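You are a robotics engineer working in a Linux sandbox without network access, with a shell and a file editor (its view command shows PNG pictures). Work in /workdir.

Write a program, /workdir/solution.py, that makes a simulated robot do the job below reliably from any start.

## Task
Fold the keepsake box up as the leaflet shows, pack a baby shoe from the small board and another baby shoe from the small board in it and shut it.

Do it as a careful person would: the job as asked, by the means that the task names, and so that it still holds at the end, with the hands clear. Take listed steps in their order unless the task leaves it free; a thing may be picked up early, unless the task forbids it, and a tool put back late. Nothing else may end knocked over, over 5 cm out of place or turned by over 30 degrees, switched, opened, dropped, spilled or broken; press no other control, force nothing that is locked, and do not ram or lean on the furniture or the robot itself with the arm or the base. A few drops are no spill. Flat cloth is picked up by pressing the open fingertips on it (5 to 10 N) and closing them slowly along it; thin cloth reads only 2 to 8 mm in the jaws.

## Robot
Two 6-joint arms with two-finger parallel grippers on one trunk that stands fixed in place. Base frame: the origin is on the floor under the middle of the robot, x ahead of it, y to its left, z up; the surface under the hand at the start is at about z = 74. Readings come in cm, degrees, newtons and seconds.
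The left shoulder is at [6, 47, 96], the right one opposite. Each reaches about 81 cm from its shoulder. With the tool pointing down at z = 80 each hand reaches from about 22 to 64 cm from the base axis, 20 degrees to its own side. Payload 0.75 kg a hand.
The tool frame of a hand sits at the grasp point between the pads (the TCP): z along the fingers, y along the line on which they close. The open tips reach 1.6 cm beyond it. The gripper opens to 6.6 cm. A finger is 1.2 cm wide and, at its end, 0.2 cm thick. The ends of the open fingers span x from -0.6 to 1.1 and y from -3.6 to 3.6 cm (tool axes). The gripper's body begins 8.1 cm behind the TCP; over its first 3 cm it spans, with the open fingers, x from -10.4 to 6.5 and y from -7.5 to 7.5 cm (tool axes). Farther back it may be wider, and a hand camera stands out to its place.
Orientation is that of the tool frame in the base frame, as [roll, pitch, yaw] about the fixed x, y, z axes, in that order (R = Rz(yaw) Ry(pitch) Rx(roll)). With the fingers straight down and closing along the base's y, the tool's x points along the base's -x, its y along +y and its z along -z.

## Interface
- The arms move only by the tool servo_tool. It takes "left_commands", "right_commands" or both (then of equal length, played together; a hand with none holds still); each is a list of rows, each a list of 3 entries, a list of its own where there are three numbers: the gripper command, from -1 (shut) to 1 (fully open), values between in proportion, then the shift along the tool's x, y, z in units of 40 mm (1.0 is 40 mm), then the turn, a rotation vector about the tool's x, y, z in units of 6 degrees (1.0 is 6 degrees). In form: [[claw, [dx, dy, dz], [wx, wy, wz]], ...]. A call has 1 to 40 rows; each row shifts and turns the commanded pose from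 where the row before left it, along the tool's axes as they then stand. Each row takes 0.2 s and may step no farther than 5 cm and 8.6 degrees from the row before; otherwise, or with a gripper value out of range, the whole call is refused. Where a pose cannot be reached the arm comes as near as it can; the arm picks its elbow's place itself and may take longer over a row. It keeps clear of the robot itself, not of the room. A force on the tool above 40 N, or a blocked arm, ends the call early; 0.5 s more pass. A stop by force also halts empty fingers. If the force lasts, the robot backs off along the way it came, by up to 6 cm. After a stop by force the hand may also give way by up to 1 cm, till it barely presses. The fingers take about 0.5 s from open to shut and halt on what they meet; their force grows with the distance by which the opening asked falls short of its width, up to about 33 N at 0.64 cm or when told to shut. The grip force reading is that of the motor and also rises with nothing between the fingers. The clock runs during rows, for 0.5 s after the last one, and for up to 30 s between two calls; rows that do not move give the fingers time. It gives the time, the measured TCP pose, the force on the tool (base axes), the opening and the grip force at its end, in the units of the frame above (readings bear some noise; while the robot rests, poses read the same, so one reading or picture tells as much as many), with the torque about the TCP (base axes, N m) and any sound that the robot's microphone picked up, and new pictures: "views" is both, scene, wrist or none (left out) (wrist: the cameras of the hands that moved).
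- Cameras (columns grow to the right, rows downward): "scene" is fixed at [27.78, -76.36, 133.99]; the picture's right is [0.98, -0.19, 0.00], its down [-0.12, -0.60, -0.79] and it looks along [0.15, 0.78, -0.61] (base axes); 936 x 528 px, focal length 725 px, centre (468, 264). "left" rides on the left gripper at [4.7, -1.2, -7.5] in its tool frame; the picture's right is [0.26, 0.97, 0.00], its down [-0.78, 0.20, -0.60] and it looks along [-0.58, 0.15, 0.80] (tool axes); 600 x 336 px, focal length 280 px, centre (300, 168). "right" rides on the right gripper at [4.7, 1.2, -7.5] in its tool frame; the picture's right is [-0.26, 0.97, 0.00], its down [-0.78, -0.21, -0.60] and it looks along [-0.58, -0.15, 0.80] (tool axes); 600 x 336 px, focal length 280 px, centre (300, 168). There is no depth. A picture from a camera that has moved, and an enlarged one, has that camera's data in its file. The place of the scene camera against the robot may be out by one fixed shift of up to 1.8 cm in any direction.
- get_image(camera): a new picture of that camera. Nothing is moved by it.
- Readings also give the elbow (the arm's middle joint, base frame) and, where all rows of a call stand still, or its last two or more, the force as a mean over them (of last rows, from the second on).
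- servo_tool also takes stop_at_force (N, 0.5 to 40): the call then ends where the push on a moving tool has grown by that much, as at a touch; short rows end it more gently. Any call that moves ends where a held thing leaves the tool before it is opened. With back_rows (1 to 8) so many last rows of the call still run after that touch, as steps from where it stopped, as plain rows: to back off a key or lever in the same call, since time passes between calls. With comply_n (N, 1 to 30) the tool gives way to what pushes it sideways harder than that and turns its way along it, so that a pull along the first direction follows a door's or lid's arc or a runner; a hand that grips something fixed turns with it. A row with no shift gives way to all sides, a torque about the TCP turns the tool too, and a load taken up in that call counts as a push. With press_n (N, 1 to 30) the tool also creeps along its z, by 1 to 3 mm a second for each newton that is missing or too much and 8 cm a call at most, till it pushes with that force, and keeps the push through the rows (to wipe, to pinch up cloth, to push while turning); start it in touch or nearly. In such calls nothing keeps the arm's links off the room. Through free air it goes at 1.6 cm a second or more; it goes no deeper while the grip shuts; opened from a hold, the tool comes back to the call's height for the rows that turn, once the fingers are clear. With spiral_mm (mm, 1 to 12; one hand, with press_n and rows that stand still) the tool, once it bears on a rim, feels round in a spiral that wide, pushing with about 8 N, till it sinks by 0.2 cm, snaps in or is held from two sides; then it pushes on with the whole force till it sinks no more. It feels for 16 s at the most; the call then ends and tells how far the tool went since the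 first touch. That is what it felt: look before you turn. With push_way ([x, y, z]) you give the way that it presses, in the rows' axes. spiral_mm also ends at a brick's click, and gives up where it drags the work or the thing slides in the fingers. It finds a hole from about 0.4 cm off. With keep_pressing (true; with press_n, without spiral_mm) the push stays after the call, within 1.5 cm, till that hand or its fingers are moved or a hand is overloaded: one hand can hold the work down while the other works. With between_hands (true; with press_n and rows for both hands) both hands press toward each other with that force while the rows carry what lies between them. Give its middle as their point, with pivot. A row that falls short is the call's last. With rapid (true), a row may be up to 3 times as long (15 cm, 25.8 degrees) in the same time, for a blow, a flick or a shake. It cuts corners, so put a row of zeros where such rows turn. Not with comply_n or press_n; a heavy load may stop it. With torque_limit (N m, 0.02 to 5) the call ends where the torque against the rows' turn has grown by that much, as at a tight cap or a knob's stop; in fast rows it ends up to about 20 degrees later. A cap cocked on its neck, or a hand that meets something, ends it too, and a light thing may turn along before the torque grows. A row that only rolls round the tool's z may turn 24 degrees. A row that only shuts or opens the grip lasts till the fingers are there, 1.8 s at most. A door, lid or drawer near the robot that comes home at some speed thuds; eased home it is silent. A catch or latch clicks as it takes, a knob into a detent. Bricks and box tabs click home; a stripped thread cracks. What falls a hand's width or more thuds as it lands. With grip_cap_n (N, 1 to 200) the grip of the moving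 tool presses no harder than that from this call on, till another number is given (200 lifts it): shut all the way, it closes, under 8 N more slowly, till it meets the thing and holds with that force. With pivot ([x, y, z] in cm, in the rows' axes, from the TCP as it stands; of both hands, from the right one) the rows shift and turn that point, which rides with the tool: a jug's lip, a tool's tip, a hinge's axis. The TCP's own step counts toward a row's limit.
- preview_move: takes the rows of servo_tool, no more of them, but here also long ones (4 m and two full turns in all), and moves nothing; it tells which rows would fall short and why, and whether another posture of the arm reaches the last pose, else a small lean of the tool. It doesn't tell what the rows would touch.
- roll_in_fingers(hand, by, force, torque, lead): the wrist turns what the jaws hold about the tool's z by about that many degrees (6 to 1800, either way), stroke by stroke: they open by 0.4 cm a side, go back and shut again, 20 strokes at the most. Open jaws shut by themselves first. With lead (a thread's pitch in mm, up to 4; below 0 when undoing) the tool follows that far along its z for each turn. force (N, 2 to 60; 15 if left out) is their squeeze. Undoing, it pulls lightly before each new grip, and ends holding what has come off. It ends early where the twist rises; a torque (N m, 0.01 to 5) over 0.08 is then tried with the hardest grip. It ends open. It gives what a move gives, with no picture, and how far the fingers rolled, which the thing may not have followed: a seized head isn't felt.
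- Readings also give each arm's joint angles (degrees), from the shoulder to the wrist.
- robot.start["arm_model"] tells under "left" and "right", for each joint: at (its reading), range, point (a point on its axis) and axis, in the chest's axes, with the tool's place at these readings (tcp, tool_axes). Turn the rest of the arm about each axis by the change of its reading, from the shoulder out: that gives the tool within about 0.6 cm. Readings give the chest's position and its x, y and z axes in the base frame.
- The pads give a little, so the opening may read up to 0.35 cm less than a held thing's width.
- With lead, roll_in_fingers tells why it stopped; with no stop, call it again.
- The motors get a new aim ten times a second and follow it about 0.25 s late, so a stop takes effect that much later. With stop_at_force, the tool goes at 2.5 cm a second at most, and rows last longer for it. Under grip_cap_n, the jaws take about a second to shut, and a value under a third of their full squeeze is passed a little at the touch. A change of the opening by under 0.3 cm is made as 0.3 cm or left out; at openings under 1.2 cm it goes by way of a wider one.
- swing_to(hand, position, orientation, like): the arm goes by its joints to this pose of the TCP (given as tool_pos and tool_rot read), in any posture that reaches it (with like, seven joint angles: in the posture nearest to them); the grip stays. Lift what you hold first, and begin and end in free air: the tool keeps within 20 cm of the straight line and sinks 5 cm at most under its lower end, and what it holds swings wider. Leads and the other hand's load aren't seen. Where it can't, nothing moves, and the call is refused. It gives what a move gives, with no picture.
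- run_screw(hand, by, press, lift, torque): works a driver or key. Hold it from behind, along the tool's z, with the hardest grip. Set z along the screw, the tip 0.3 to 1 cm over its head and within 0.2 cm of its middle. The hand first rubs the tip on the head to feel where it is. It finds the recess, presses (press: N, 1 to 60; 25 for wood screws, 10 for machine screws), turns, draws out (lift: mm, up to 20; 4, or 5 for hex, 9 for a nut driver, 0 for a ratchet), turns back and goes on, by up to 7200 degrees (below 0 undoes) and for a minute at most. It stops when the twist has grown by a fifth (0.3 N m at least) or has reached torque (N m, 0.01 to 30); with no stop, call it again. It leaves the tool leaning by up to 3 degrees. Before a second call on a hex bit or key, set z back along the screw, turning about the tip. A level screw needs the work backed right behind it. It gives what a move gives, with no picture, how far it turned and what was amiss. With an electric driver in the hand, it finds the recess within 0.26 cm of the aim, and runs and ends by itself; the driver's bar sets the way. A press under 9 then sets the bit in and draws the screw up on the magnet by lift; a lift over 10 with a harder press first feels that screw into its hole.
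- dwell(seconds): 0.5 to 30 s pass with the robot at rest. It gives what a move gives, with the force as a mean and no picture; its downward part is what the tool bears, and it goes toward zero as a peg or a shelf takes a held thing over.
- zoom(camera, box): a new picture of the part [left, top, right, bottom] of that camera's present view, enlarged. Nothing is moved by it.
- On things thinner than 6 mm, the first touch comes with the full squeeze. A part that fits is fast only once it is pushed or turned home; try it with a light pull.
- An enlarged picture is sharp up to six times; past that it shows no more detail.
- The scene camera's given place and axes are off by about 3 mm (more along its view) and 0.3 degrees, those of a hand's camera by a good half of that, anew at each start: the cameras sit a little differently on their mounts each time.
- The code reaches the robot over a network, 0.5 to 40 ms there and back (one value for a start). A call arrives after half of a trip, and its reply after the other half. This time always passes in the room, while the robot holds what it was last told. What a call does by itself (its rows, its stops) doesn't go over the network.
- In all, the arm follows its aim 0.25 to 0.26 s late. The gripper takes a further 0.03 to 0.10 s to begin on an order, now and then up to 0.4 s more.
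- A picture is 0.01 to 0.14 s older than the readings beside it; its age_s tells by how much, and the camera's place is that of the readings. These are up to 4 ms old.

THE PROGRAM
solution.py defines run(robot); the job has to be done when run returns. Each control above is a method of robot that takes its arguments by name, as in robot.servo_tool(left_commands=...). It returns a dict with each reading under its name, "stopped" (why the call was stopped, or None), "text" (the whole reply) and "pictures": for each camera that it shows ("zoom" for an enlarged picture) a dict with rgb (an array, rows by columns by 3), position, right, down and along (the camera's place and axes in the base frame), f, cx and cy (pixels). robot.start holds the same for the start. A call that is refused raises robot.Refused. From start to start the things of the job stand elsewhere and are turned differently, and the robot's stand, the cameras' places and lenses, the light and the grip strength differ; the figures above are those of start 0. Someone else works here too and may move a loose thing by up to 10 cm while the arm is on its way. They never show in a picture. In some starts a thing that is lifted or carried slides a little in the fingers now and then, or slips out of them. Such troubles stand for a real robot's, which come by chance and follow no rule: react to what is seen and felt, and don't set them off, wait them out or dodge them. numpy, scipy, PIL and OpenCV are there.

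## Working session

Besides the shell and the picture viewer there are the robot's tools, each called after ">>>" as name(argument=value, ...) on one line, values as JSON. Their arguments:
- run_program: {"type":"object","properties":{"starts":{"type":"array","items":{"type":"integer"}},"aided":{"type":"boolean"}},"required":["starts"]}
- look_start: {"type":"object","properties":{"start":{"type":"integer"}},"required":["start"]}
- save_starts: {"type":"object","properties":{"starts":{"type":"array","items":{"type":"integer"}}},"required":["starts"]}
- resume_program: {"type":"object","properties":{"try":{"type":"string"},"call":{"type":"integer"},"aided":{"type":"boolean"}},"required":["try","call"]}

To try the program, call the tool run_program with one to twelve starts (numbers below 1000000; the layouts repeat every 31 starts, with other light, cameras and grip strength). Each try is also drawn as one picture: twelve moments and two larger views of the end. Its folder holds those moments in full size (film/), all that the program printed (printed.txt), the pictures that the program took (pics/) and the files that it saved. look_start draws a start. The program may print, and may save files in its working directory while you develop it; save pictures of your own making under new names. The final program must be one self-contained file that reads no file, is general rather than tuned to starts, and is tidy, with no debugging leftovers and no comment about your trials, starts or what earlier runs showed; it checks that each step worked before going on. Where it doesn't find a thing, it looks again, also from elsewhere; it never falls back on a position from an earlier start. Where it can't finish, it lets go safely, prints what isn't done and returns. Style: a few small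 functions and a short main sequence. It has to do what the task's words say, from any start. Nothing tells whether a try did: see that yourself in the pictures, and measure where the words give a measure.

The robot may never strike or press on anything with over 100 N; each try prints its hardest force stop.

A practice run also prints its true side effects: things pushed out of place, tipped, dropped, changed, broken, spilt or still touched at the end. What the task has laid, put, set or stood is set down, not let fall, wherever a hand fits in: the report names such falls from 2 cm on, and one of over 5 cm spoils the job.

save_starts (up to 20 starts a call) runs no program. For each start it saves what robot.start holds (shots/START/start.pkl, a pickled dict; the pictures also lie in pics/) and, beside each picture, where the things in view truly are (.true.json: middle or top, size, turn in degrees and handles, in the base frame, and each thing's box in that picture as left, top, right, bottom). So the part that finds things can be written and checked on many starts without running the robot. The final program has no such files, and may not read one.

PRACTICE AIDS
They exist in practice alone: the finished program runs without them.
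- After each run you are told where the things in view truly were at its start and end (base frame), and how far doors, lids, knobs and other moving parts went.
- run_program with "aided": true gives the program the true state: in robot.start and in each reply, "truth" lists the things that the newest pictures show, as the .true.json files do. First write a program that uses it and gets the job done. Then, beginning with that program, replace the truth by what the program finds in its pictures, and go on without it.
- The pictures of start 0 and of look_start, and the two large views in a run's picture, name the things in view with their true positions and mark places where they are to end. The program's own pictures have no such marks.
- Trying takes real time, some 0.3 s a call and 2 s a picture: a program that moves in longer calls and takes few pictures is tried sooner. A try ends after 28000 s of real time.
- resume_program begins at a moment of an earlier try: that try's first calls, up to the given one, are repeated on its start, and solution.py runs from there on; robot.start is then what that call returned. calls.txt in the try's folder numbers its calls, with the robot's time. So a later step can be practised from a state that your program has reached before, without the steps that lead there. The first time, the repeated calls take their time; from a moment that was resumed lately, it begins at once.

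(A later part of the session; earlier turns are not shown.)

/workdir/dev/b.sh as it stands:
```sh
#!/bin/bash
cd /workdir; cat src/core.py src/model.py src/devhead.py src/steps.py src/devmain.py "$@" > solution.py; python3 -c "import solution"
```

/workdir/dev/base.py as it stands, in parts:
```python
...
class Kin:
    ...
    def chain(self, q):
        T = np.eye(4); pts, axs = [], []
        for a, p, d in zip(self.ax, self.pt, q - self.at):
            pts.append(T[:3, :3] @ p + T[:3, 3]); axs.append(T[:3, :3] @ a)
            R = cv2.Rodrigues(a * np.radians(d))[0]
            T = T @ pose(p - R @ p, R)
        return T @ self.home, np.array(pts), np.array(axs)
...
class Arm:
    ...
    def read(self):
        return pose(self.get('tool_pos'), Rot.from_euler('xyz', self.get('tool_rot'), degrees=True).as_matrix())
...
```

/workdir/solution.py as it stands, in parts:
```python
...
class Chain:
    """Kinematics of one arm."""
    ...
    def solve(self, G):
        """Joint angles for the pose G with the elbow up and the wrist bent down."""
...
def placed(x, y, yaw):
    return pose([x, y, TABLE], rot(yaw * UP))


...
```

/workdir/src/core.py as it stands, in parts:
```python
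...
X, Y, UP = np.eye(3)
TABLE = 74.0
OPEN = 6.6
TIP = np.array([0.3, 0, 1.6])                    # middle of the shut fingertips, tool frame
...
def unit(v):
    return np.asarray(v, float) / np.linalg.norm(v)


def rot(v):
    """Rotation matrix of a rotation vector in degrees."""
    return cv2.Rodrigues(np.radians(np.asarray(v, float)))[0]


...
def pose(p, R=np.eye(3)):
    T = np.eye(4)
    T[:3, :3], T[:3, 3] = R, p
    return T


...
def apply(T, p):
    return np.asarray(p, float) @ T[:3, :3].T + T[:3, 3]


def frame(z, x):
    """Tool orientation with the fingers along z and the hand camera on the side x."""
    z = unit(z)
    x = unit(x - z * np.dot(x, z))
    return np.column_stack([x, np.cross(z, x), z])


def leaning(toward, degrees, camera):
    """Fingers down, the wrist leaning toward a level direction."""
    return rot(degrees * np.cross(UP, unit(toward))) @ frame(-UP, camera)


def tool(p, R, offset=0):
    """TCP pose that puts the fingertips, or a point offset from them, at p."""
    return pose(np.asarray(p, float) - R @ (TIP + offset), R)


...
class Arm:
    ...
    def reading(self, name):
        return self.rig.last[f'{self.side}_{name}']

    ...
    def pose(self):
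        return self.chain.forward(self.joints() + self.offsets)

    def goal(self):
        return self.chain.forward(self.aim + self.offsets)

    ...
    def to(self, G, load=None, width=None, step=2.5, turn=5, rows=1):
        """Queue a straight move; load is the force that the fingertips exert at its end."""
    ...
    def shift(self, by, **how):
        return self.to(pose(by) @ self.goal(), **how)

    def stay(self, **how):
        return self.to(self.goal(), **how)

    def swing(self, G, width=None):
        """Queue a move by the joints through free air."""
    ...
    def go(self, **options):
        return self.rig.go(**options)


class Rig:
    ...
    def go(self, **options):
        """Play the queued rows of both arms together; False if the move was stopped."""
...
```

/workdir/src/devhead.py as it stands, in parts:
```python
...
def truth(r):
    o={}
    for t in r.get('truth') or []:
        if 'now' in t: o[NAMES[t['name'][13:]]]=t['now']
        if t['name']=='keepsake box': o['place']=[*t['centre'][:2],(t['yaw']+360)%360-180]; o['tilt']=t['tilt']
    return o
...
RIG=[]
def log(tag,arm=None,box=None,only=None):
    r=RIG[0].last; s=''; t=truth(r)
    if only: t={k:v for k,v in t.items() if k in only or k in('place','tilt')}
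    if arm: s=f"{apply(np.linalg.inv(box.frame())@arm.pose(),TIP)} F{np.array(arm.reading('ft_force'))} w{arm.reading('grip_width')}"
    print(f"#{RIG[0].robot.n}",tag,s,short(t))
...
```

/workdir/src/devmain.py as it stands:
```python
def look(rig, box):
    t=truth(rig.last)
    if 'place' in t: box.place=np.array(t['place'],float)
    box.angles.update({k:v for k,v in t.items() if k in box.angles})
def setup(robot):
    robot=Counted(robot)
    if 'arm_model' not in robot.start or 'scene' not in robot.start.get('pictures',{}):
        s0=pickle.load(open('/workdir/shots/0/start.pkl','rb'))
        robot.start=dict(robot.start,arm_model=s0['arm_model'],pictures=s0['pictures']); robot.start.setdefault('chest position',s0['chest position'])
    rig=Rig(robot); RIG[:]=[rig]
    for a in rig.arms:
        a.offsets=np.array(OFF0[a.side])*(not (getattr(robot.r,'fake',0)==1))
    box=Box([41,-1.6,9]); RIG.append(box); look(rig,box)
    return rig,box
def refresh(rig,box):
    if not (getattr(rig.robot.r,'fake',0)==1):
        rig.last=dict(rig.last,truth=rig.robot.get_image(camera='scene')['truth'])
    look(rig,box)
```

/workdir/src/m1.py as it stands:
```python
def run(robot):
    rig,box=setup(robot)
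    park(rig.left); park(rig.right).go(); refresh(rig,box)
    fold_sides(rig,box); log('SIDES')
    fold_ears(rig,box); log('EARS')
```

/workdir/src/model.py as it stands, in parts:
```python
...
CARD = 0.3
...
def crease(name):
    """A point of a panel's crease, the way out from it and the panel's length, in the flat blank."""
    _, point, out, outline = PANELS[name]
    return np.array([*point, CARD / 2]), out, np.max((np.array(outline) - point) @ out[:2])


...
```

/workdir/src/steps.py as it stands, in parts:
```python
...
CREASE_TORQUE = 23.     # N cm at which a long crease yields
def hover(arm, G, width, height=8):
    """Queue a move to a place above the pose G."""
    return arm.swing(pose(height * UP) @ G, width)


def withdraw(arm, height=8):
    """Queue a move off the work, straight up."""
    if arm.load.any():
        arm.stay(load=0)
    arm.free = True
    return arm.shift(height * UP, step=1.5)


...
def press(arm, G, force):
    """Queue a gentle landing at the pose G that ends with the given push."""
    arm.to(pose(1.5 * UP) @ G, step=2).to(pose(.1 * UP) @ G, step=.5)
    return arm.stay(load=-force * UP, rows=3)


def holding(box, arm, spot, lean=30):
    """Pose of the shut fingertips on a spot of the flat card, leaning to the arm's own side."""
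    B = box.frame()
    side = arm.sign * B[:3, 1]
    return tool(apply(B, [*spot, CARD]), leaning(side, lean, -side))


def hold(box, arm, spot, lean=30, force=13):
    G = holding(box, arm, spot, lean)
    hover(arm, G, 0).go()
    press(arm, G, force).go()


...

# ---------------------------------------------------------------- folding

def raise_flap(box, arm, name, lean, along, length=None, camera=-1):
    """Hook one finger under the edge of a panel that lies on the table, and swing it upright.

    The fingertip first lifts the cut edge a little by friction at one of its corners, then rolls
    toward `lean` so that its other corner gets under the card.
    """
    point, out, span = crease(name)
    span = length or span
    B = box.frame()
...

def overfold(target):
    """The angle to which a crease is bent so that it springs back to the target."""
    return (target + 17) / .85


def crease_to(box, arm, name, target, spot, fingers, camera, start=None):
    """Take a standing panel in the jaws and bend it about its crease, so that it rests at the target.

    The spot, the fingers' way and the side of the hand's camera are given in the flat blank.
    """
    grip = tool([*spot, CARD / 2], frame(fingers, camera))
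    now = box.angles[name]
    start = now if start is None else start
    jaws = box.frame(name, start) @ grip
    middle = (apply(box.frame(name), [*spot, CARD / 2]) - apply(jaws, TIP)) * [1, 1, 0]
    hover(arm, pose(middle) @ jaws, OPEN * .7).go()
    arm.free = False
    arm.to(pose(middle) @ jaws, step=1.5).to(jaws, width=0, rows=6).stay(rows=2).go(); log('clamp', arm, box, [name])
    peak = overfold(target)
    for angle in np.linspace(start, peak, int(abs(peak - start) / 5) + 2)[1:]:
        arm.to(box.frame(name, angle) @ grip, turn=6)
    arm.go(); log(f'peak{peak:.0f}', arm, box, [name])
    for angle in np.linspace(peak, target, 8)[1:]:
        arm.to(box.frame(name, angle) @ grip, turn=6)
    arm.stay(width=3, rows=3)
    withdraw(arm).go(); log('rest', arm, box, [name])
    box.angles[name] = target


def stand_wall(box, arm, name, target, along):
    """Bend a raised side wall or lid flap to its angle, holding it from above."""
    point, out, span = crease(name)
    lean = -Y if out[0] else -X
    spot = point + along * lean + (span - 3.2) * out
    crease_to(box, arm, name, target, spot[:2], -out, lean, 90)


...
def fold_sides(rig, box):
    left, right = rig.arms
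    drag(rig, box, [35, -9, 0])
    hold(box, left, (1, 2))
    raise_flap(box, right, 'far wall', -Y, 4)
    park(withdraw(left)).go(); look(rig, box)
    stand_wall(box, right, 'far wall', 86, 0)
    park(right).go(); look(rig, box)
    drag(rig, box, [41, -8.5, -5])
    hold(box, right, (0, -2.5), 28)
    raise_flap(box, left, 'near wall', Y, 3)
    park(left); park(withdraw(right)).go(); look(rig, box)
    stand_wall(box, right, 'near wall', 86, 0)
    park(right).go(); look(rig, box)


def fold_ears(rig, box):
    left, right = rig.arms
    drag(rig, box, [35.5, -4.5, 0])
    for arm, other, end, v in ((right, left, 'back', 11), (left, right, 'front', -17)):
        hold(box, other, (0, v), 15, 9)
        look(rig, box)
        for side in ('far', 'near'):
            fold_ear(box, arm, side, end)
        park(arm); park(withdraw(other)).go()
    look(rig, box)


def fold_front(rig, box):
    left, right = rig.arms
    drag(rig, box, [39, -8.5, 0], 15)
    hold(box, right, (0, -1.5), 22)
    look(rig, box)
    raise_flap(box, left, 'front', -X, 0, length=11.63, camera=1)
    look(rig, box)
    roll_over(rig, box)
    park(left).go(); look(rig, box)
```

```bash
cd /workdir; python3 - <<'E'
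s=open('src/steps.py').read()
a=s.index('def raise_flap'); b=s.index('def overfold')
s=s[:a]+'''def raise_flap(box, arm, name, lean, along, length=None, camera=-1, upto=90):
    """Hook one finger under the edge of a panel that lies on the table, and swing it upright.

    One corner of the fingertip lifts the cut edge by friction while the hand rolls toward `lean`,
    so that the other corner gets under the card.
    """
    point, out, span = crease(name)
    span = length or span
    B = box.frame()
    hinge = apply(B, (point + along * lean) * [1, 1, 0])
    out, lean = B[:3, :3] @ out, B[:3, :3] @ lean
    upright = frame(-UP, camera * lean)
    corner = upright.T @ (OPEN / 2 * out - .5 * lean)

    def radial(angle):
        return rot(angle * np.cross(out, UP)) @ out

    def hand(p, tilt, roll, yaw):
        R = rot(yaw * np.cross(lean, out)) @ rot(tilt * np.cross(UP, out)) @ rot(roll * np.cross(UP, lean))
        return tool(p, R @ upright, corner)

    G = hand(hinge + (span + 1) * out, 8, 0, 20)
    press(hover(arm, G, OPEN), G, 1.5).go(); log('down', arm, box, [name])
    hinge[2] = apply(arm.pose(), TIP + corner)[2]
    arm.free = False
    arm.to(hand(hinge + span * out, 8, 0, 20), load=-2 * out, step=.3).stay(load=-6 * out, rows=3).go()
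    cm = np.degrees(1 / span)
    stages = [  # the panel's angle, tilt, roll and yaw of the hand, push toward the crease, inset, moves
        (0, 8, 0, 20, 6, 0, 0), (.15 * cm, 8, 0, 20, 6, 0, 1), (.65 * cm, 8, 26, 20, 6, 0, 6), (.7 * cm, 17, 26, -5, 6, 0, 3),
        (2 * cm, 17, 26, -3, 6, 0, 5), (35, 17, 24, 0, 5, 0, 4), (55, 15, 22, 0, 2, .1, 3), (upto, 3, 16, 0, 0, 1, 4)]
    lead = 0
    for before, after in zip(stages, stages[1:]):
        for angle, tilt, roll, yaw, push, inset, _ in np.linspace(before, after, after[-1] + 1)[1:]:
            p, onward = hinge + (span - inset) * radial(angle), radial(angle + 90)
            load = min(1, angle / 20) * CREASE_TORQUE / span * onward - push * radial(angle)
            arm.to(hand(p + lead * onward, tilt, roll, yaw), load=load, step=.6, turn=3, rows=2).go()
            lead = np.clip(lead + .7 * (p - apply(arm.pose(), TIP + corner)) @ onward, -1, 1.2)
        log(f'arc{angle:.0f} lead{lead:.2f} r{(apply(arm.pose(), TIP + corner) - p) @ radial(angle):.2f}', arm, box, [name,'top','inner'])
    arm.to(hand(hinge + (span - .5) * radial(50), 3, 16, 0), load=0, step=1)
    withdraw(arm).go()
    box.angles[name] = 60


'''+s[b:]
s=s.replace("hold(box, left, (1, 2))\n    raise_flap(box, right, 'far wall', -Y, 4)","hold(box, left, (0, 1.5))\n    raise_flap(box, right, 'far wall', -Y, 2)")
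s=s.replace("hold(box, right, (0, -2.5), 28)\n    raise_flap(box, left, 'near wall', Y, 3)","hold(box, right, (1, -2), 30)\n    raise_flap(box, left, 'near wall', Y, 2)")
open('src/steps.py','w').write(s)
E
dev/b.sh src/m1.py; python3 dev/fake.py 2>&1 | tail -40
```

```text
!! 13 raise_flap:422<fold_sides:536 right finger1 leaflet -0.6
!! 14 raise_flap:425<fold_sides:536 right finger1 leaflet -1.6
!! 15 raise_flap:435<fold_sides:536 right finger1 leaflet -0.6
!! 16 raise_flap:435<fold_sides:536 right finger1 leaflet -0.4
!! 17 raise_flap:435<fold_sides:536 right finger1 leaflet -0.7
!! 18 raise_flap:435<fold_sides:536 right finger1 leaflet -1.0
!! 19 raise_flap:435<fold_sides:536 right finger1 leaflet -1.3
!! 20 raise_flap:435<fold_sides:536 right finger1 leaflet -1.6
!! 21 raise_flap:435<fold_sides:536 right finger1 leaflet -1.9
!! 22 raise_flap:435<fold_sides:536 right finger1 leaflet -1.9
!! 23 raise_flap:435<fold_sides:536 right finger1 leaflet -1.2
!! 24 raise_flap:435<fold_sides:536 right finger1 leaflet -0.9
!! 25 raise_flap:435<fold_sides:536 right rail leaflet -0.4
!! 26 raise_flap:435<fold_sides:536 right rail leaflet -0.3
!! 27 raise_flap:435<fold_sides:536 right rail leaflet -0.3
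!! 28 raise_flap:435<fold_sides:536 right rail leaflet -0.1
!! 29 raise_flap:435<fold_sides:536 right rail leaflet -0.0
!! 41 raise_flap:439<fold_sides:536 hands 2.4 L.cam R.finger-1 row4/9
!! 42 fold_sides:537 hands 2.4 L.cam R.finger-1 row3/40
Traceback (most recent call last):
  File "/workdir/dev/fake.py", line 74, in <module>
    with contextlib.redirect_stdout(io.StringIO()) as o: S.run(f)
                                                         ~~~~~^^^
  File "/workdir/solution.py", line 592, in run
    fold_sides(rig,box); log('SIDES')
    ~~~~~~~~~~^^^^^^^^^
  File "/workdir/solution.py", line 542, in fold_sides
    raise_flap(box, left, 'near wall', Y, 2)
    ~~~~~~~~~~^^^^^^^^^^^^^^^^^^^^^^^^^^^^^^
  File "/workdir/solution.py", line 422, in raise_flap
    press(hover(arm, G, OPEN), G, 1.5).go(); log('down', arm, box, [name])
    ~~~~~^^^^^^^^^^^^^^^^^^^^^^^^^^^^^
  File "/workdir/solution.py", line 358, in press
    arm.to(pose(1.5 * UP) @ G, step=2).to(pose(.1 * UP) @ G, step=.5)
    ~~~~~~^^^^^^^^^^^^^^^^^^^^^^^^^^^^
  File "/workdir/solution.py", line 181, in to
    raise Failure(f'the {self.side} hand cannot reach {np.round(G[:3, 3])}')
solution.Failure: the left hand cannot reach [29. -4. 78.]
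```

```bash
cd /workdir; python3 - <<'E'
s=open('src/steps.py').read()
s=s.replace("length=None, camera=-1, upto=90","length=None, camera=1, upto=90")
s=s.replace("""(.7 * cm, 17, 26, -5, 6, 0, 3),
        (2 * cm, 17, 26, -3, 6, 0, 5), (35, 17, 24, 0, 5, 0, 4), (55, 15, 22, 0, 2, .1, 3), (upto, 3, 16, 0, 0, 1, 4)]""","""(.7 * cm, 13, 26, -7, 6, 0, 3),
        (2 * cm, 17, 16, -7, 6, 0, 5), (35, 17, 16, 0, 5, 0, 4), (55, 15, 16, 0, 2, .1, 3), (upto, 3, 16, 0, 0, 1, 4)]""")
open('src/steps.py','w').write(s)
E
dev/b.sh src/m1.py; python3 dev/fake.py 2>&1 | grep -v leaflet | tail -40
```

```text
!! 37 raise_flap:435<fold_sides:536 hands 2.4 L.rail R.mount row1/2
!! 38 raise_flap:435<fold_sides:536 hands 2.2 L.rail R.mount row1/2
!! 39 raise_flap:435<fold_sides:536 hands 2.0 L.rail R.mount row1/2
!! 40 raise_flap:435<fold_sides:536 hands 1.2 L.body R.mount row1/2
!! 41 raise_flap:439<fold_sides:536 hands 0.9 L.rail R.mount row0/9
!! 42 fold_sides:537 hands 0.6 L.rail R.mount row13/40
!! 59 raise_flap:422<fold_sides:542 hands 0.3 L.mount R.rail row19/22
!! 60 raise_flap:425<fold_sides:542 left rail near stand x=18.6 z=81.7; hands 0.3 L.mount R.rail row8/9
!! 61 raise_flap:435<fold_sides:542 hands 0.3 L.mount R.rail row0/2
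!! 62 raise_flap:435<fold_sides:542 hands 0.1 L.mount R.rail row0/2
!! 63 raise_flap:435<fold_sides:542 hands 0.3 L.mount R.rail row1/2
!! 64 raise_flap:435<fold_sides:542 hands 0.7 L.mount R.rail row0/2
!! 65 raise_flap:435<fold_sides:542 hands 1.8 L.mount R.rail row0/2
calls 124 time 302.2000000000003 #124 EARS   None
```

```bash
cd /workdir; cat > tmp/r2.py <<'E'
import sys; sys.path.insert(0,'/workdir')
from solution import *
import pickle
st=pickle.load(open('shots/0/start.pkl','rb'))
ch=Chain(st,'left')
for place in ((41,-8.5,-5),(41,-8.5,-12),(41,-8.5,5),(41,-6,-5),(41,-6,5)):
    B=placed(*place); out,lean=-B[:3,0],B[:3,1]; upright=frame(-UP,-lean); corner=upright.T@(3.3*out-.5*lean); s=str(place)
    for tilt,roll,yaw in ((8,0,20),(8,26,20),(13,26,-7),(17,16,-7),(3,16,0)):
        R=rot(yaw*np.cross(lean,out))@rot(tilt*np.cross(UP,out))@rot(roll*np.cross(UP,lean))
        q,m=ch.solve(tool(apply(B,[-13.65,2,0]),R@upright,corner)); s+=f' {q[3:].round()}{m:.1f}'
    print(s)
E
python3 tmp/r2.py
```

```text
(41, -8.5, -5) [ -9.  66. 175.]0.2 [ -8.  20. 175.]0.1 [ 20.  22. 120.]0.0 [ -7.  30. 147.]0.0 [  9.  42. 140.]0.0
(41, -8.5, -12) [ -9.  62. 168.]0.0 [  5.  18. 154.]0.0 [ 30.  24. 102.]0.0 [ -0.  28. 132.]0.0 [ 12.  43. 130.]0.0
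(41, -8.5, 5) [  -8.   73. -174.]0.0 [ -21.   25. -161.]0.0 [  3.  22. 148.]0.0 [-15.  35. 165.]0.0 [  4.  43. 156.]0.0
(41, -6, -5) [ -9.  61. 175.]0.2 [ -8.  16. 174.]0.0 [ 26.  19. 113.]0.0 [ -7.  26. 146.]0.0 [ 11.  39. 138.]0.0
(41, -6, 5) [  -9.   67. -174.]0.0 [ -23.   22. -159.]0.0 [  5.  18. 144.]0.0 [-16.  31. 165.]0.0 [  5.  39. 154.]0.0
```

```bash
cd /workdir; python3 - <<'E'
s=open('src/steps.py').read()
s=s.replace("length=None, camera=1, upto=90","length=None, camera=-1, upto=90").replace("[41, -8.5, -5]","[41, -9.5, -12]")
s=s.replace(", 8, 0, 20",", 8, 0, 18").replace("8, 26, 20","8, 26, 18")
open('src/steps.py','w').write(s)
E
dev/b.sh src/m1.py; python3 dev/fake.py 2>&1 | grep -v leaflet | tail -40
```

```text
!! 41 raise_flap:439<fold_sides:536 hands 2.4 L.cam R.finger-1 row4/9
!! 42 fold_sides:537 hands 2.4 L.cam R.finger-1 row3/40
!! 53 slide:391<drag:528<fold_sides:540 left reach 59.2
!! 54 slide:391<drag:528<fold_sides:540 left reach 59.2
!! 55 drag:529<fold_sides:540 left reach 58.4
calls 125 time 316.30000000000024 #125 EARS   None
```

>>> run_program(starts=[0], aided=true)

```text
start 0: the program crashed; ended at 139 s after 59 calls; force stops 0; side effects: keepsake front is still touched; keepsake lid is still touched; picture: runs/026_start0/film.png
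truly, at the start (base frame, cm): keepsake box middle [41.0, -1.6, 74.1], turned -171.0 degrees; baby shoe middle [44.2, 27.9, 76.2], turned -68.0 degrees; keepsake box inside top [41.0, -1.8, 74.3], turned -171.0 degrees; baby shoe middle [30.9, 23.5, 76.2], turned -73.0 degrees; keepsake box right side middle [30.2, -3.4, 74.1], turned to -0.0 degrees (shut 90.0, open 0.0); keepsake box right back ear middle [32.0, -14.0, 74.1], turned to 0.0 degrees (shut 90.0, open 0.0); keepsake box back wall middle [42.8, -12.4, 74.1], turned to -0.0 degrees (shut 90.0, open 0.0); keepsake box right front ear middle [28.5, 7.2, 74.1], turned to -0.0 degrees (shut 90.0, open 0.0); keepsake box right lid wing middle [34.9, -24.6, 74.1], turned to 0.0 degrees (shut 90.0, open 0.0); keepsake box lid middle [44.5, -22.6, 74.1], turned to 0.0 degrees (shut 90.0, open 0.0); keepsake box front wall middle [39.2, 9.2, 74.1], turned to -0.0 degrees (shut 90.0, open 0.0); keepsake box left side middle [51.8, 0.2, 74.1], turned to -0.0 degrees (shut 90.0, open 0.0); keepsake box left back ear middle [53.5, -10.4, 74.1], turned to 0.0 degrees (shut 90.0, open 0.0); keepsake box wall top middle [38.7, 12.2, 74.1], turned to -0.0 degrees (shut 90.0, open 0.0); small board middle [37.5, 25.8, 74.2], turned -71.0 degrees; keepsake box inner wall middle [38.2, 15.2, 74.1], turned to -0.0 degrees (shut 90.0, open 0.0)
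truly, at the end (base frame, cm): keepsake box middle [37.6, -9.4, 74.2], turned 177.0 degrees; baby shoe middle [44.2, 27.9, 76.2], turned -68.0 degrees; baby shoe middle [30.9, 23.5, 76.2], turned -73.0 degrees; keepsake box lid middle [36.5, -30.7, 74.1], turned to 0.1 degrees (shut 90.0, open 0.0); keepsake box left front ear middle [47.8, 0.8, 76.5], turned to 0.1 degrees (shut 90.0, open 0.0); keepsake box front wall middle [38.2, 1.5, 74.1], turned to -0.1 degrees (shut 90.0, open 0.0); keepsake box wall top middle [38.3, 4.6, 74.2], turned to 1.2 degrees (shut 90.0, open 0.0); keepsake box left lid wing middle [46.3, -31.6, 74.2], turned to 0.2 degrees (shut 90.0, open 0.0); keepsake box inner wall middle [38.5, 7.6, 74.2], turned to -0.0 degrees (shut 90.0, open 0.0); keepsake box back wall middle [37.1, -20.3, 74.1], turned to -0.1 degrees (shut 90.0, open 0.0); keepsake box left back ear middle [46.7, -20.7, 76.5], turned to 0.0 degrees (shut 90.0, open 0.0); keepsake box left side middle [47.2, -9.9, 76.5], turned to 57.6 degrees (shut 90.0, open 0.0); keepsake box lid flap middle [36.0, -40.6, 74.2], turned to 0.2 degrees (shut 90.0, open 0.0); keepsake box right lid wing middle [26.7, -30.5, 74.2], turned to 0.2 degrees (shut 90.0, open 0.0); keepsake box right back ear middle [26.2, -19.6, 74.2], turned to 0.1 degrees (shut 90.0, open 0.0); keepsake box right front ear middle [27.3, 1.9, 74.2], turned to 0.1 degrees (shut 90.0, open 0.0)
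truly, parts that move: keepsake box right side turns from 90 (shut) to 0 (open) degrees: -0 at the start, -0 to 0.2 on the way, 0.2 at the end; keepsake box right back ear turns from 90 (shut) to 0 (open) degrees: 0 at the start, 0 to 0.1 on the way, 0.1 at the end; keepsake box back wall turns from 90 (shut) to 0 (open) degrees: -0 at the start, -0.1 to -0 on the way, -0.1 at the end; keepsake box right front ear turns from 90 (shut) to 0 (open) degrees: -0 at the start, -0 to 0.1 on the way, 0.1 at the end; keepsake box right lid wing turns from 90 (shut) to 0 (open) degrees: 0 at the start, 0 to 0.2 on the way, 0.2 at the end; keepsake box lid turns from 90 (shut) to 0 (open) degrees: 0 at the start, 0 to 0.1 on the way, 0.1 at the end; keepsake box front wall turns from 90 (shut) to 0 (open) degrees: -0 at the start, -0.1 to 0.2 on the way, -0.1 at the end; keepsake box left side turns from 90 (shut) to 0 (open) degrees: -0 at the start, -0 to 115.7 on the way, 57.6 at the end
#11 slid  top=1 [36.2, -8.5, 6.0]
#17 slid  top=1 [35.8, -9.1, 3.0]
#20 down [11.6 -3.5  0.6] F[-0.8  0.1 11.3] w6.5  [35.8, -9.1, 3.0]
#22 arc2 lead0.08 r-0.11 [10.6 -3.5  0.7] F[ 6.1  0.2 -1. ] w6.61 top=1 [35.8, -9.1, 3.0]
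#28 arc7 lead0.62 r-0.21 [10.4 -3.5  1. ] F[ 9.4  3.  -2.8] w6.61 fw=7 top=1 [35.7, -9.1, 2.0]
#31 arc7 lead0.65 r-0.17 [10.1 -2.3  1.4] F[11.7  0.3 -2.9] w6.61 fw=8 top=1 [35.6, -9.2, 2.0]
#36 arc21 lead0.45 r-0.33 [ 9.7 -2.4  2.9] F[ 1.3 -3.5 -2.9] w6.61 fw=22 top=1 [35.6, -9.2, 2.0]
#40 arc35 lead0.63 r-0.37 [ 9.2 -2.7  3.9] F[ 7.6  1.7 -3.6] w6.61 fw=34 top=1 [35.6, -9.2, 2.0]
#43 arc55 lead0.34 r-0.20 [ 7.8 -2.7  5.2] F[7.5 1.4 0.7] w6.61 fw=54 top=1 [35.6, -9.2, 2.0]
#47 arc90 lead0.02 r-0.10 [ 4.8 -2.6  4.6] F[5.4 1.9 0.7] w6.61 fw=88 top=1 [35.6, -9.2, 2.0]
#52 clamp [8.5 0.3 3.8] F[1.8 1.2 8.8] w0.76 fw=64 [34.0, -9.1, 3.0]
#53 peak121 [7.  1.  3.8] F[-3.1  0.7  8.3] w0.3 fw=116 [36.1, -8.2, 2.0]
#54 rest [ 8.4 -0.1 10.3] F[ 0.4 -0.2 -1.5] w3.04 fw=58 [34.3, -8.9, 3.0]
Traceback (most recent call last):
  File "solution.py", line 592, in run
    fold_sides(rig,box); log('SIDES')
    ~~~~~~~~~~^^^^^^^^^
  File "solution.py", line 540, in fold_sides
    drag(rig, box, [41, -9.5, -12])
    ~~~~^^^^^^^^^^^^^^^^^^^^^^^^^^^
  File "solution.py", line 528, in drag
    slide(rig, box, np.array(place, float), spots)
    ~~~~~^^^^^^^^^^^^^^^^^^^^^^^^^^^^^^^^^^^^^^^^^
  File "solution.py", line 390, in slide
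    arm.to(pose(lead[arm]) @ G, rows=4)
    ~~~~~~^^^^^^^^^^^^^^^^^^^^^^^^^^^^^
  File "solution.py", line 181, in to
    raise Failure(f'the {self.side} hand cannot reach {np.round(G[:3, 3])}')
<run_path>.Failure: the left hand cannot reach [49.  2. 76.]
```

```bash
cd /workdir; head -c 3200 $(ls -d runs/* | tail -1)/printed.txt
```

```text
#11 slid  top=1 [36.2, -8.5, 6.0]
#17 slid  top=1 [35.8, -9.1, 3.0]
#20 down [11.6 -3.5  0.6] F[-0.8  0.1 11.3] w6.5  [35.8, -9.1, 3.0]
#22 arc2 lead0.08 r-0.11 [10.6 -3.5  0.7] F[ 6.1  0.2 -1. ] w6.61 top=1 [35.8, -9.1, 3.0]
#28 arc7 lead0.62 r-0.21 [10.4 -3.5  1. ] F[ 9.4  3.  -2.8] w6.61 fw=7 top=1 [35.7, -9.1, 2.0]
#31 arc7 lead0.65 r-0.17 [10.1 -2.3  1.4] F[11.7  0.3 -2.9] w6.61 fw=8 top=1 [35.6, -9.2, 2.0]
#36 arc21 lead0.45 r-0.33 [ 9.7 -2.4  2.9] F[ 1.3 -3.5 -2.9] w6.61 fw=22 top=1 [35.6, -9.2, 2.0]
#40 arc35 lead0.63 r-0.37 [ 9.2 -2.7  3.9] F[ 7.6  1.7 -3.6] w6.61 fw=34 top=1 [35.6, -9.2, 2.0]
#43 arc55 lead0.34 r-0.20 [ 7.8 -2.7  5.2] F[7.5 1.4 0.7] w6.61 fw=54 top=1 [35.6, -9.2, 2.0]
#47 arc90 lead0.02 r-0.10 [ 4.8 -2.6  4.6] F[5.4 1.9 0.7] w6.61 fw=88 top=1 [35.6, -9.2, 2.0]
#52 clamp [8.5 0.3 3.8] F[1.8 1.2 8.8] w0.76 fw=64 [34.0, -9.1, 3.0]
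#53 peak121 [7.  1.  3.8] F[-3.1  0.7  8.3] w0.3 fw=116 [36.1, -8.2, 2.0]
#54 rest [ 8.4 -0.1 10.3] F[ 0.4 -0.2 -1.5] w3.04 fw=58 [34.3, -8.9, 3.0]
Traceback (most recent call last):
  File "solution.py", line 592, in run
    fold_sides(rig,box); log('SIDES')
    ~~~~~~~~~~^^^^^^^^^
  File "solution.py", line 540, in fold_sides
    drag(rig, box, [41, -9.5, -12])
    ~~~~^^^^^^^^^^^^^^^^^^^^^^^^^^^
  File "solution.py", line 528, in drag
    slide(rig, box, np.array(place, float), spots)
    ~~~~~^^^^^^^^^^^^^^^^^^^^^^^^^^^^^^^^^^^^^^^^^
  File "solution.py", line 390, in slide
    arm.to(pose(lead[arm]) @ G, rows=4)
    ~~~~~~^^^^^^^^^^^^^^^^^^^^^^^^^^^^^
  File "solution.py", line 181, in to
    raise Failure(f'the {self.side} hand cannot reach {np.round(G[:3, 3])}')
<run_path>.Failure: the left hand cannot reach [49.  2. 76.]
```

```bash
cd /workdir; python3 - <<'E'
s=open('src/steps.py').read()
a=s.index('def holding'); b=s.index('# ---------------------------------------------------------------- folding')
s=s[:a]+'''def touching(arm, p):
    """Pose of the shut fingertips at p, leaning toward the shoulder as far as the reach demands."""
    home = (arm.chain.points[1] - p) * [1, 1, 0]
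    lean = np.degrees(np.arcsin(np.clip((np.linalg.norm(home) - 50) / 22, 0, .7)))
    return tool(p, leaning(home, lean, home))


def hold(box, arm, spot, lean=None, force=13):
    """Press the shut fingertips on a spot of the flat card; with a lean, they leave room for the other hand."""
    B = box.frame()
    p, side = apply(B, [*spot, CARD]), arm.sign * B[:3, 1]
    G = touching(arm, p) if lean is None else tool(p, leaning(side, lean, -side))
    press(hover(arm, G, 0), G, force)
    return arm


def slide(rig, box, place, spots, force=12):
    """Drag the box to a place under the fingertips; spots maps each arm to its spot."""
    for arm, spot in spots.items():
        hold(box, arm, spot, force=force)
    rig.go()
    start, change = box.place, place - box.place
    count = int(max(np.linalg.norm(change[:2]) / 3, abs(change[2]) / 8)) + 1
    lead = {arm: np.zeros(3) for arm in spots}
    for s in [*np.arange(1, count + 1) / count, 1]:
        box.place = start + s * change
        goals = {arm: apply(box.frame(), [*spot, CARD + .1]) for arm, spot in spots.items()}
        for arm, p in goals.items():
            arm.to(touching(arm, p + lead[arm]), rows=4)
        rig.go()
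        for arm, p in goals.items():
            lead[arm] += np.clip(p - apply(arm.pose(), TIP), -1, 1) * [1, 1, 0]
    for arm in spots:
        arm.shift((apply(arm.pose(), TIP) - apply(arm.goal(), TIP)) * [1, 1, 0])


'''+s[b:]
s=s.replace("""        B = box.frame()
        spots = {arm: ((np.clip(38 - apply(B, [0, v, 0])[0], -6, 6), v), 15) for arm, v in ((left, front), (right, -19))}
""","""        B = placed(*(box.place + place) / 2)
        spots = {arm: (np.clip(36 - apply(B, [0, v, 0])[0], -4, 4), v) for arm, v in ((left, front), (right, -19))}
""")
s=s.replace("hold(box, left, (0, 1.5))","hold(box, left, (0, 1.5), 30).go()").replace("hold(box, right, (1, -2), 30)","hold(box, right, (1, -2), 30).go()")
s=s.replace("hold(box, other, (0, v), 15, 9)","hold(box, other, (0, v), 15, 10).go()").replace("hold(box, right, (0, -1.5), 22)","hold(box, right, (0, -1.5), 22).go()")
a=s.index('def crease_to'); b=s.index('def stand_wall')
s=s[:a]+'''def crease_to(box, arm, name, target, spot, fingers, camera, start=None):
    """Take a standing panel in the jaws and bend it about its crease, so that it rests at the target.

    The spot, the fingers' way and the side of the hand's camera are given in the flat blank.
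    """
    grip = tool([*spot, CARD / 2], frame(fingers, camera))
    start = box.angles[name] if start is None else start
    jaws = box.frame(name, start) @ grip
    middle = apply(box.frame(name), np.array([*spot, CARD / 2]) - 1.6 * unit(fingers)) - apply(jaws, TIP - [0, 0, 1.6])
    around = pose(middle * [1, 1, 0]) @ jaws
    hover(arm, around, OPEN).to(around, step=1.5).go()
    arm.stay().go(); log('around', arm, box, [name])
    arm.free = False
    arm.to(jaws, width=0, rows=8).stay(rows=2).go(); log('clamp', arm, box, [name])
    peak = overfold(target)
    for angle in np.linspace(start, peak, int(abs(peak - start) / 5) + 2)[1:]:
        arm.to(box.frame(name, angle) @ grip, turn=6)
    arm.go(); log(f'peak{peak:.0f}', arm, box, [name])
    for angle in np.linspace(peak, target, 8)[1:]:
        arm.to(box.frame(name, angle) @ grip, turn=6)
    arm.stay(width=3, rows=3).go(); log('open', arm, box, [name])
    withdraw(arm).go(); log('rest', arm, box, [name])
    box.angles[name] = target


'''+s[b:]
s=s.replace("return (target + 17) / .85","return (target + 17) / .85 + 5")
open('src/steps.py','w').write(s)
E
dev/b.sh src/m1.py; python3 dev/fake.py 2>&1 | grep -v leaflet | tail -40
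```

```text
!! 39 raise_flap:439<fold_sides:537 hands 2.2 L.cam R.finger-1 row4/9
!! 40 fold_sides:538 hands 2.1 L.cam R.finger-1 row7/40
!! 121 crease_to:465<fold_ear:483<fold_ears:556 left reach 58.3
calls 130 time 298.40000000000003 #130 EARS   None
```

>>> run_program(starts=[0], aided=true)

```text
start 0: the program crashed; ended at 268 s after 122 calls; force stops 1, the hardest at 40 N; side effects: keepsake front is still touched; picture: runs/027_start0/film.png
truly, at the start (base frame, cm): keepsake box middle [41.0, -1.6, 74.1], turned -171.0 degrees; baby shoe middle [44.2, 27.9, 76.2], turned -68.0 degrees; keepsake box inside top [41.0, -1.8, 74.3], turned -171.0 degrees; baby shoe middle [30.9, 23.5, 76.2], turned -73.0 degrees; keepsake box right side middle [30.2, -3.4, 74.1], turned to -0.0 degrees (shut 90.0, open 0.0); keepsake box right back ear middle [32.0, -14.0, 74.1], turned to 0.0 degrees (shut 90.0, open 0.0); keepsake box back wall middle [42.8, -12.4, 74.1], turned to -0.0 degrees (shut 90.0, open 0.0); keepsake box right front ear middle [28.5, 7.2, 74.1], turned to -0.0 degrees (shut 90.0, open 0.0); keepsake box right lid wing middle [34.9, -24.6, 74.1], turned to 0.0 degrees (shut 90.0, open 0.0); keepsake box lid middle [44.5, -22.6, 74.1], turned to 0.0 degrees (shut 90.0, open 0.0); keepsake box front wall middle [39.2, 9.2, 74.1], turned to -0.0 degrees (shut 90.0, open 0.0); keepsake box left side middle [51.8, 0.2, 74.1], turned to -0.0 degrees (shut 90.0, open 0.0); keepsake box left back ear middle [53.5, -10.4, 74.1], turned to 0.0 degrees (shut 90.0, open 0.0); keepsake box wall top middle [38.7, 12.2, 74.1], turned to -0.0 degrees (shut 90.0, open 0.0); small board middle [37.5, 25.8, 74.2], turned -71.0 degrees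; keepsake box inner wall middle [38.2, 15.2, 74.1], turned to -0.0 degrees (shut 90.0, open 0.0)
truly, at the end (base frame, cm): keepsake box middle [36.3, -4.9, 74.2], turned 179.0 degrees; baby shoe middle [44.2, 27.9, 76.2], turned -68.0 degrees; keepsake box inside top [36.3, -5.1, 74.3], turned 179.0 degrees; baby shoe middle [30.9, 23.5, 76.2], turned -73.0 degrees; keepsake box front wall middle [36.6, 6.0, 74.1], turned to -0.1 degrees (shut 90.0, open 0.0); keepsake box wall top middle [36.6, 9.1, 74.1], turned to 0.9 degrees (shut 90.0, open 0.0); keepsake box inner wall middle [36.7, 12.1, 74.2], turned to 0.0 degrees (shut 90.0, open 0.0); keepsake box left front ear middle [47.5, 5.6, 74.2], turned to 0.2 degrees (shut 90.0, open 0.0); keepsake box right front ear middle [25.7, 6.0, 74.2], turned to 0.1 degrees (shut 90.0, open 0.0); keepsake box left side middle [47.3, -5.2, 74.2], turned to 0.0 degrees (shut 90.0, open 0.0); keepsake box right side middle [25.4, -4.7, 74.2], turned to 0.1 degrees (shut 90.0, open 0.0); small board middle [37.5, 25.8, 74.2], turned -71.0 degrees; keepsake box lid middle [35.9, -26.3, 74.1], turned to 0.0 degrees (shut 90.0, open 0.0); keepsake box back wall middle [36.1, -15.9, 74.2], turned to -0.0 degrees (shut 90.0, open 0.0); keepsake box lid flap middle [35.7, -36.2, 74.2], turned to 0.4 degrees (shut 90.0, open 0.0); keepsake box left lid wing middle [45.7, -26.8, 74.2], turned to 0.2 degrees (shut 90.0, open 0.0)
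truly, parts that move: keepsake box right side turns from 90 (shut) to 0 (open) degrees: -0 at the start, -0 to 5.8 on the way, 0.1 at the end; keepsake box right back ear turns from 90 (shut) to 0 (open) degrees: 0 at the start, 0 to 0.1 on the way, 0.1 at the end; keepsake box back wall turns from 90 (shut) to 0 (open) degrees: -0 at the start, -0.1 to 0.1 on the way, -0 at the end; keepsake box right front ear turns from 90 (shut) to 0 (open) degrees: -0 at the start, -0 to 0.1 on the way, 0.1 at the end; keepsake box right lid wing turns from 90 (shut) to 0 (open) degrees: 0 at the start, 0 to 0.5 on the way, 0.5 at the end; keepsake box lid turns from 90 (shut) to 0 (open) degrees: 0 at the start, -0.1 to 0.1 on the way, 0 at the end; keepsake box front wall turns from 90 (shut) to 0 (open) degrees: -0 at the start, -0.1 to -0 on the way, -0.1 at the end; keepsake box left side turns from 90 (shut) to 0 (open) degrees: -0 at the start, -0 to 8.8 on the way, 0 at the end
e mea
#62 slid  top=1 [39.4, -8.6, -6.0]
#66 slid  top=1 [40.8, -10.0, -10.0]
#70 down [-11.4   3.6   0.5] F[-1.9  1.6 10.9] w6.54  [40.8, -9.9, -10.0]
#72 arc2 lead0.09 r-0.05 [-10.6   3.4   0.5] F[-6.4 -1.4 -0.9] w6.61 top=1 [40.9, -9.9, -10.0]
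#78 arc7 lead0.63 r-0.07 [-10.5   3.4   0.8] F[-4.6 -3.2 -3.4] w6.61 nw=6 top=1 [40.9, -9.9, -10.0]
#81 arc7 lead-0.79 r-2.36 [-7.9  2.9  1.4] F[-3.8  4.5  4.6] w6.57 top=1 [40.9, -9.9, -10.0]
#86 arc21 lead-1.00 r-2.51 [-7.6  3.3  2.2] F[-0.9  1.9 -0.6] w6.54 top=1 [40.9, -9.9, -10.0]
#90 arc35 lead-1.00 r-2.05 [-7.7  4.   3.1] F[-0.5 -0.5 -2.2] w6.54 top=1 [40.9, -9.9, -10.0]
#93 arc55 lead-1.00 r-1.05 [-7.   3.5  4.6] F[-2.4  2.7  0.5] w6.54 top=1 [40.9, -9.9, -10.0]
#97 arc90 lead-1.00 r-0.04 [-4.2  3.6  4.5] F[-2.2  3.1  0.3] w6.54 top=1 [40.9, -9.9, -10.0]
#102 around [-11.8  -0.2   2.2] F[-0.4 -0.6  2.2] w6.61  [40.9, -9.8, -10.0]
#103 clamp [-8.   0.1  2.6] F[-1.7 -2.4  0.9] w0.0  [40.9, -9.8, -10.0]
#104 peak126 [-6.7  0.2  2. ] F[-2.2 -2.3  0.9] w0.0  [40.9, -9.8, -10.0]
#105 open [-8.2  0.1  2.4] F[ 1.7  2.7 -2. ] w3.0  [40.9, -9.8, -10.0]
#106 rest [-8.3 -0.1 10.4] F[-0.5  0.5 -1.1] w3.0  [40.9, -9.8, -10.0]
#107 SIDES  top=1 [40.9, -9.8, -10.0]
#113 slid   [36.8, -5.3, -2.0]
#117 slid   [36.5, -5.2, -2.0]
#121 slid   [36.3, -4.9, -1.0]
Traceback (most recent call last):
  File "solution.py", line 594, in run
    fold_ears(rig,box); log('EARS')
    ~~~~~~~~~^^^^^^^^^
  File "solution.py", line 556, in fold_ears
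    fold_ear(box, arm, side, end)
    ~~~~~~~~^^^^^^^^^^^^^^^^^^^^^
  File "solution.py", line 483, in fold_ear
    crease_to(box, arm, f'{side} {end} ear', 83, (s * 10.5, e * 11.2), -s * X - .2 * (s > 0) * e * Y, s * e * Y)
    ~~~~~~~~~^^^^^^^^^^^^^^^^^^^^^^^^^^^^^^^^^^^^^^^^^^^^^^^^^^^^^^^^^^^^^^^^^^^^^^^^^^^^^^^^^^^^^^^^^^^^^^^^^^^
  File "solution.py", line 458, in crease_to
    hover(arm, around, OPEN).to(around, step=1.5).go()
    ~~~~~^^^^^^^^^^^^^^^^^^^
  File "solution.py", line 340, in hover
    return arm.swing(pose(height * UP) @ G, width)
           ~~~~~~~~~^^^^^^^^^^^^^^^^^^^^^^^^^^^^^^
  File "solution.py", line 195, in swing
    raise Failure(f'the {self.side} hand cannot reach {np.round(G[:3, 3])}')
<run_path>.Failure: the right hand cannot reach [ 48. -16.  82.]
```

```bash
cd /workdir; head -c 2600 $(ls -d runs/* | tail -1)/printed.txt
```

```text
#9 slid  top=1 [36.5, -8.7, 4.0]
#13 slid  top=1 [36.2, -8.8, 3.0]
#17 slid  top=1 [36.0, -8.8, 2.0]
#20 down [11.9 -3.6  0.6] F[-0.4 -0.4 12.8] w6.5  [36.1, -9.0, 1.0]
#22 arc2 lead0.10 r0.03 [10.7 -3.6  0.6] F[7.5 2.3 2.1] w6.61 top=1 [36.1, -9.0, 1.0]
#28 arc7 lead0.68 r-0.04 [10.6 -3.6  0.9] F[ 9.7  3.1 -2.2] w6.61 fw=5 top=1 [36.1, -9.0, 1.0]
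#31 arc7 lead0.64 r0.19 [10.5 -2.3  1.5] F[10.1  2.7 -1.7] w6.61 fw=3 top=1 [36.1, -9.0, 1.0]
#36 arc21 lead0.18 r-1.49 [ 8.6 -1.2  2.7] F[-2.8 -2.8  0.7] w6.61 top=1 [36.1, -9.0, 1.0]
#40 arc35 lead0.03 r-1.52 [ 8.2 -1.7  3.4] F[-0.2 -0.1 -0.8] w6.61 top=1 [36.1, -9.0, 1.0]
#43 arc55 lead-0.11 r-1.28 [ 7.2 -2.1  4.4] F[ 3.7  2.4 -0.9] w6.61 top=1 [36.1, -9.0, 1.0]
#47 arc90 lead-0.79 r-0.88 [ 4.6 -2.2  3.9] F[ 2.3  2.5 -1.9] w6.61 top=1 [36.1, -9.0, 1.0]
#52 around [12.2  0.1  2.5] F[-0.7  0.4  0.4] w6.61  [36.1, -9.0, 1.0]
#53 clamp [8.  0.1 2.2] F[ 3.7  2.1 -1.7] w0.0  [36.1, -9.0, 1.0]
#54 peak126 [6.7 0.3 2.2] F[0.3 0.6 1.3] w0.0  [36.1, -9.0, 1.0]
#55 open [8.3 0.1 2.6] F[-0.6 -1.5 -0.3] w3.0  [36.1, -9.0, 1.0]
#56 rest [ 8.3 -0.1 10.2] F[-0.4  0.7 -2. ] w3.0  [36.1, -9.0, 1.0]
STOP 60 stopped in row 4 (left hand): the force on the tool passed its limit at 40 N (the readings are from after the stop); the commanded pose is now the mea
#62 slid  top=1 [39.4, -8.6, -6.0]
#66 slid  top=1 [40.8, -10.0, -10.0]
#70 down [-11.4   3.6   0.5] F[-1.9  1.6 10.9] w6.54  [40.8, -9.9, -10.0]
#72 arc2 lead0.09 r-0.05 [-10.6   3.4   0.5] F[-6.4 -1.4 -0.9] w6.61 top=1 [40.9, -9.9, -10.0]
#78 arc7 lead0.63 r-0.07 [-10.5   3.4   0.8] F[-4.6 -3.2 -3.4] w6.61 nw=6 top=1 [40.9, -9.9, -10.0]
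#81 arc7 lead-0.79 r-2.36 [-7.9  2.9  1.4] F[-3.8  4.5  4.6] w6.57 top=1 [40.9, -9.9, -10.0]
#86 arc21 lead-1.00 r-2.51 [-7.6  3.3  2.2] F[-0.9  1.9 -0.6] w6.54 top=1 [40.9, -9.9, -10.0]
#90 arc35 lead-1.00 r-2.05 [-7.7  4.   3.1] F[-0.5 -0.5 -2.2] w6.54 top=1 [40.9, -9.9, -10.0]
#93 arc55 lead-1.00 r-1.05 [-7.   3.5  4.6] F[-2.4  2.7  0.5] w6.54 top=1 [40.9, -9.9, -10.0]
#97 arc90 lead-1.00 r-0.04 [-4.2  3.6  4.5] F[-2.2  3.1  0.3] w6.54 top=1 [40.9, -9.9, -10.0]
#102 around [-11.8  -0.2   2.2] F[-0.4 -0.6  2.2] w6.61  [40.9, -9.8, -10.0]
#103 clamp [-8.   0.1  2.6] F[-1.7 -2.4  0.9] w0.0  [40.9, -9.8, -10.0]
#104 peak126 [-6.7  0.2  2. ] F[-2.2 -2.3  0.9] w0.0  [40.9, -9.8, -10.0]
#105 open [-8.2  0.1  2.4] F[ 1.7  2.7 -2. ] w3.0  [40.9, -9.8, -10.0]
#106 rest [-8.3 -0.1 10.4] F[-0.5  0.5 -1.1] w3.0  [40.9, -9.8, -10.0]
#107 SIDES  top=1 [40.9, -9.8, -10.0]
#113 slid   [36.8, -5.3, -2.0]
#117 slid   [36.5, -5.2, -2.0]
#121 slid   [36.3, -4
```

```bash
cd /workdir; cat > src/x2.py <<'E'
def ang(name): 
    return truth(RIG[0].last).get(name,-99)
def trial(box,arm,name,lean,along,path,camera=-1,gain=.7,down=1.5,verbose=0,land=.1):
    point,out,span=crease(name); B=box.frame()
    hinge=apply(B,(point+along*lean)*[1,1,0]); out,lean=B[:3,:3]@out,B[:3,:3]@lean
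    upright=frame(-UP,camera*lean)
    mid=upright.T@(OPEN/2*out); half=upright.T@(.5*lean)
    def low(T): return min(apply(T,TIP+mid+half)[2],apply(T,TIP+mid-half)[2])
    def hand(p,tilt,roll,yaw):
        R=rot(yaw*np.cross(lean,out))@rot(tilt*np.cross(UP,out))@rot(roll*np.cross(UP,lean))@upright
        G=tool(p,R,mid-half*np.sign(yaw)*min(1,abs(yaw)/7))
        return pose((p[2]-low(G))*UP)@G
    edge=hinge+span*out; s=''
    _,t,r,y,push,_=path[0]
    G=hand(edge+1*out,t,r,y)
    arm.swing(pose(3*UP)@G,OPEN).to(pose(1.5*UP)@G).to(pose(land*UP)@G,step=.5).stay(load=-down*UP,rows=3).go(); z0=low(arm.pose()); s+=f'z0={z0-TABLE:.2f} Fz{arm.reading("ft_force")[2]:.0f} '
    edge[2]=z0; arm.free=False
    arm.to(hand(edge,t,r,y),load=-2*out,step=.3).stay(load=-push*out,rows=3).go()
    lead=0
    for P0,P1 in zip(path,path[1:]):
        for k,(h,t,r,y,push,_) in enumerate(np.linspace(P0,P1,P1[-1]+1)[1:]):
            arm.to(hand(edge+(h+lead)*UP-out*(h+.3)**2/11,t,r,y),load=-push*out,turn=3,rows=2).go()
            T=arm.pose(); z=low(T)-z0; lead+=gain*(h-z)
            if verbose or k==P1[-1]-1: s+=f'[{z*100:.0f} o{(ang(name)*.096-z)*100:.0f} r{(apply(T,TIP+mid)-edge)@out*100:.0f}]'
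        if verbose: s+='|'
    arm.to(hand(edge+1*out+h*UP,t,r,y),load=0,step=.5); withdraw(arm,3).go()
    print(s,f'end{ang(name):.1f}'); look(RIG[0],box)
    if ang(name)>.2:
        G=hand(edge-1.2*out+.3*UP,5,10,0); arm.to(pose(1.5*UP)@G).to(G,load=-3*UP,rows=3); withdraw(arm,3).go()
def P(t0=8,y0=18,r1=26,t1=13,y1=-7,push=6,h=.2,r0=0,n0=1,r2=16,t2=17):
    return [(0,t0,r0,y0,push,0),(.15,t0,r0,y0,push,n0),(h,t0,r1,y0,push,6),(h,t1,r1,y1,push,3),(.6,t2,r2,y1,push,3)]
def run(robot):
    rig,box=setup(robot); left,right=rig.arms
    for kw,k2 in [({},dict(verbose=1))]*3+[(dict(push=9),{})]*2+[(dict(t0=3),{})]*2+[(dict(t0=14,t1=17,y0=24),{})]*2+[(dict(h=.05),{})]*2+[(dict(r1=33),{})]*2+[(dict(y0=28),{})]*2:
        print(kw,end=' '); trial(box,right,'far wall',-Y,2,P(**kw),**k2)
    print(box.place)
E
dev/b.sh src/x2.py; sed -n 17,21p runs/027_start0/calls.txt
```

```text
17 44.8 s servo_tool
18 53.4 s servo_tool
19 54.3 s servo_tool
20 62.3 s servo_tool
21 64.2 s servo_tool
```

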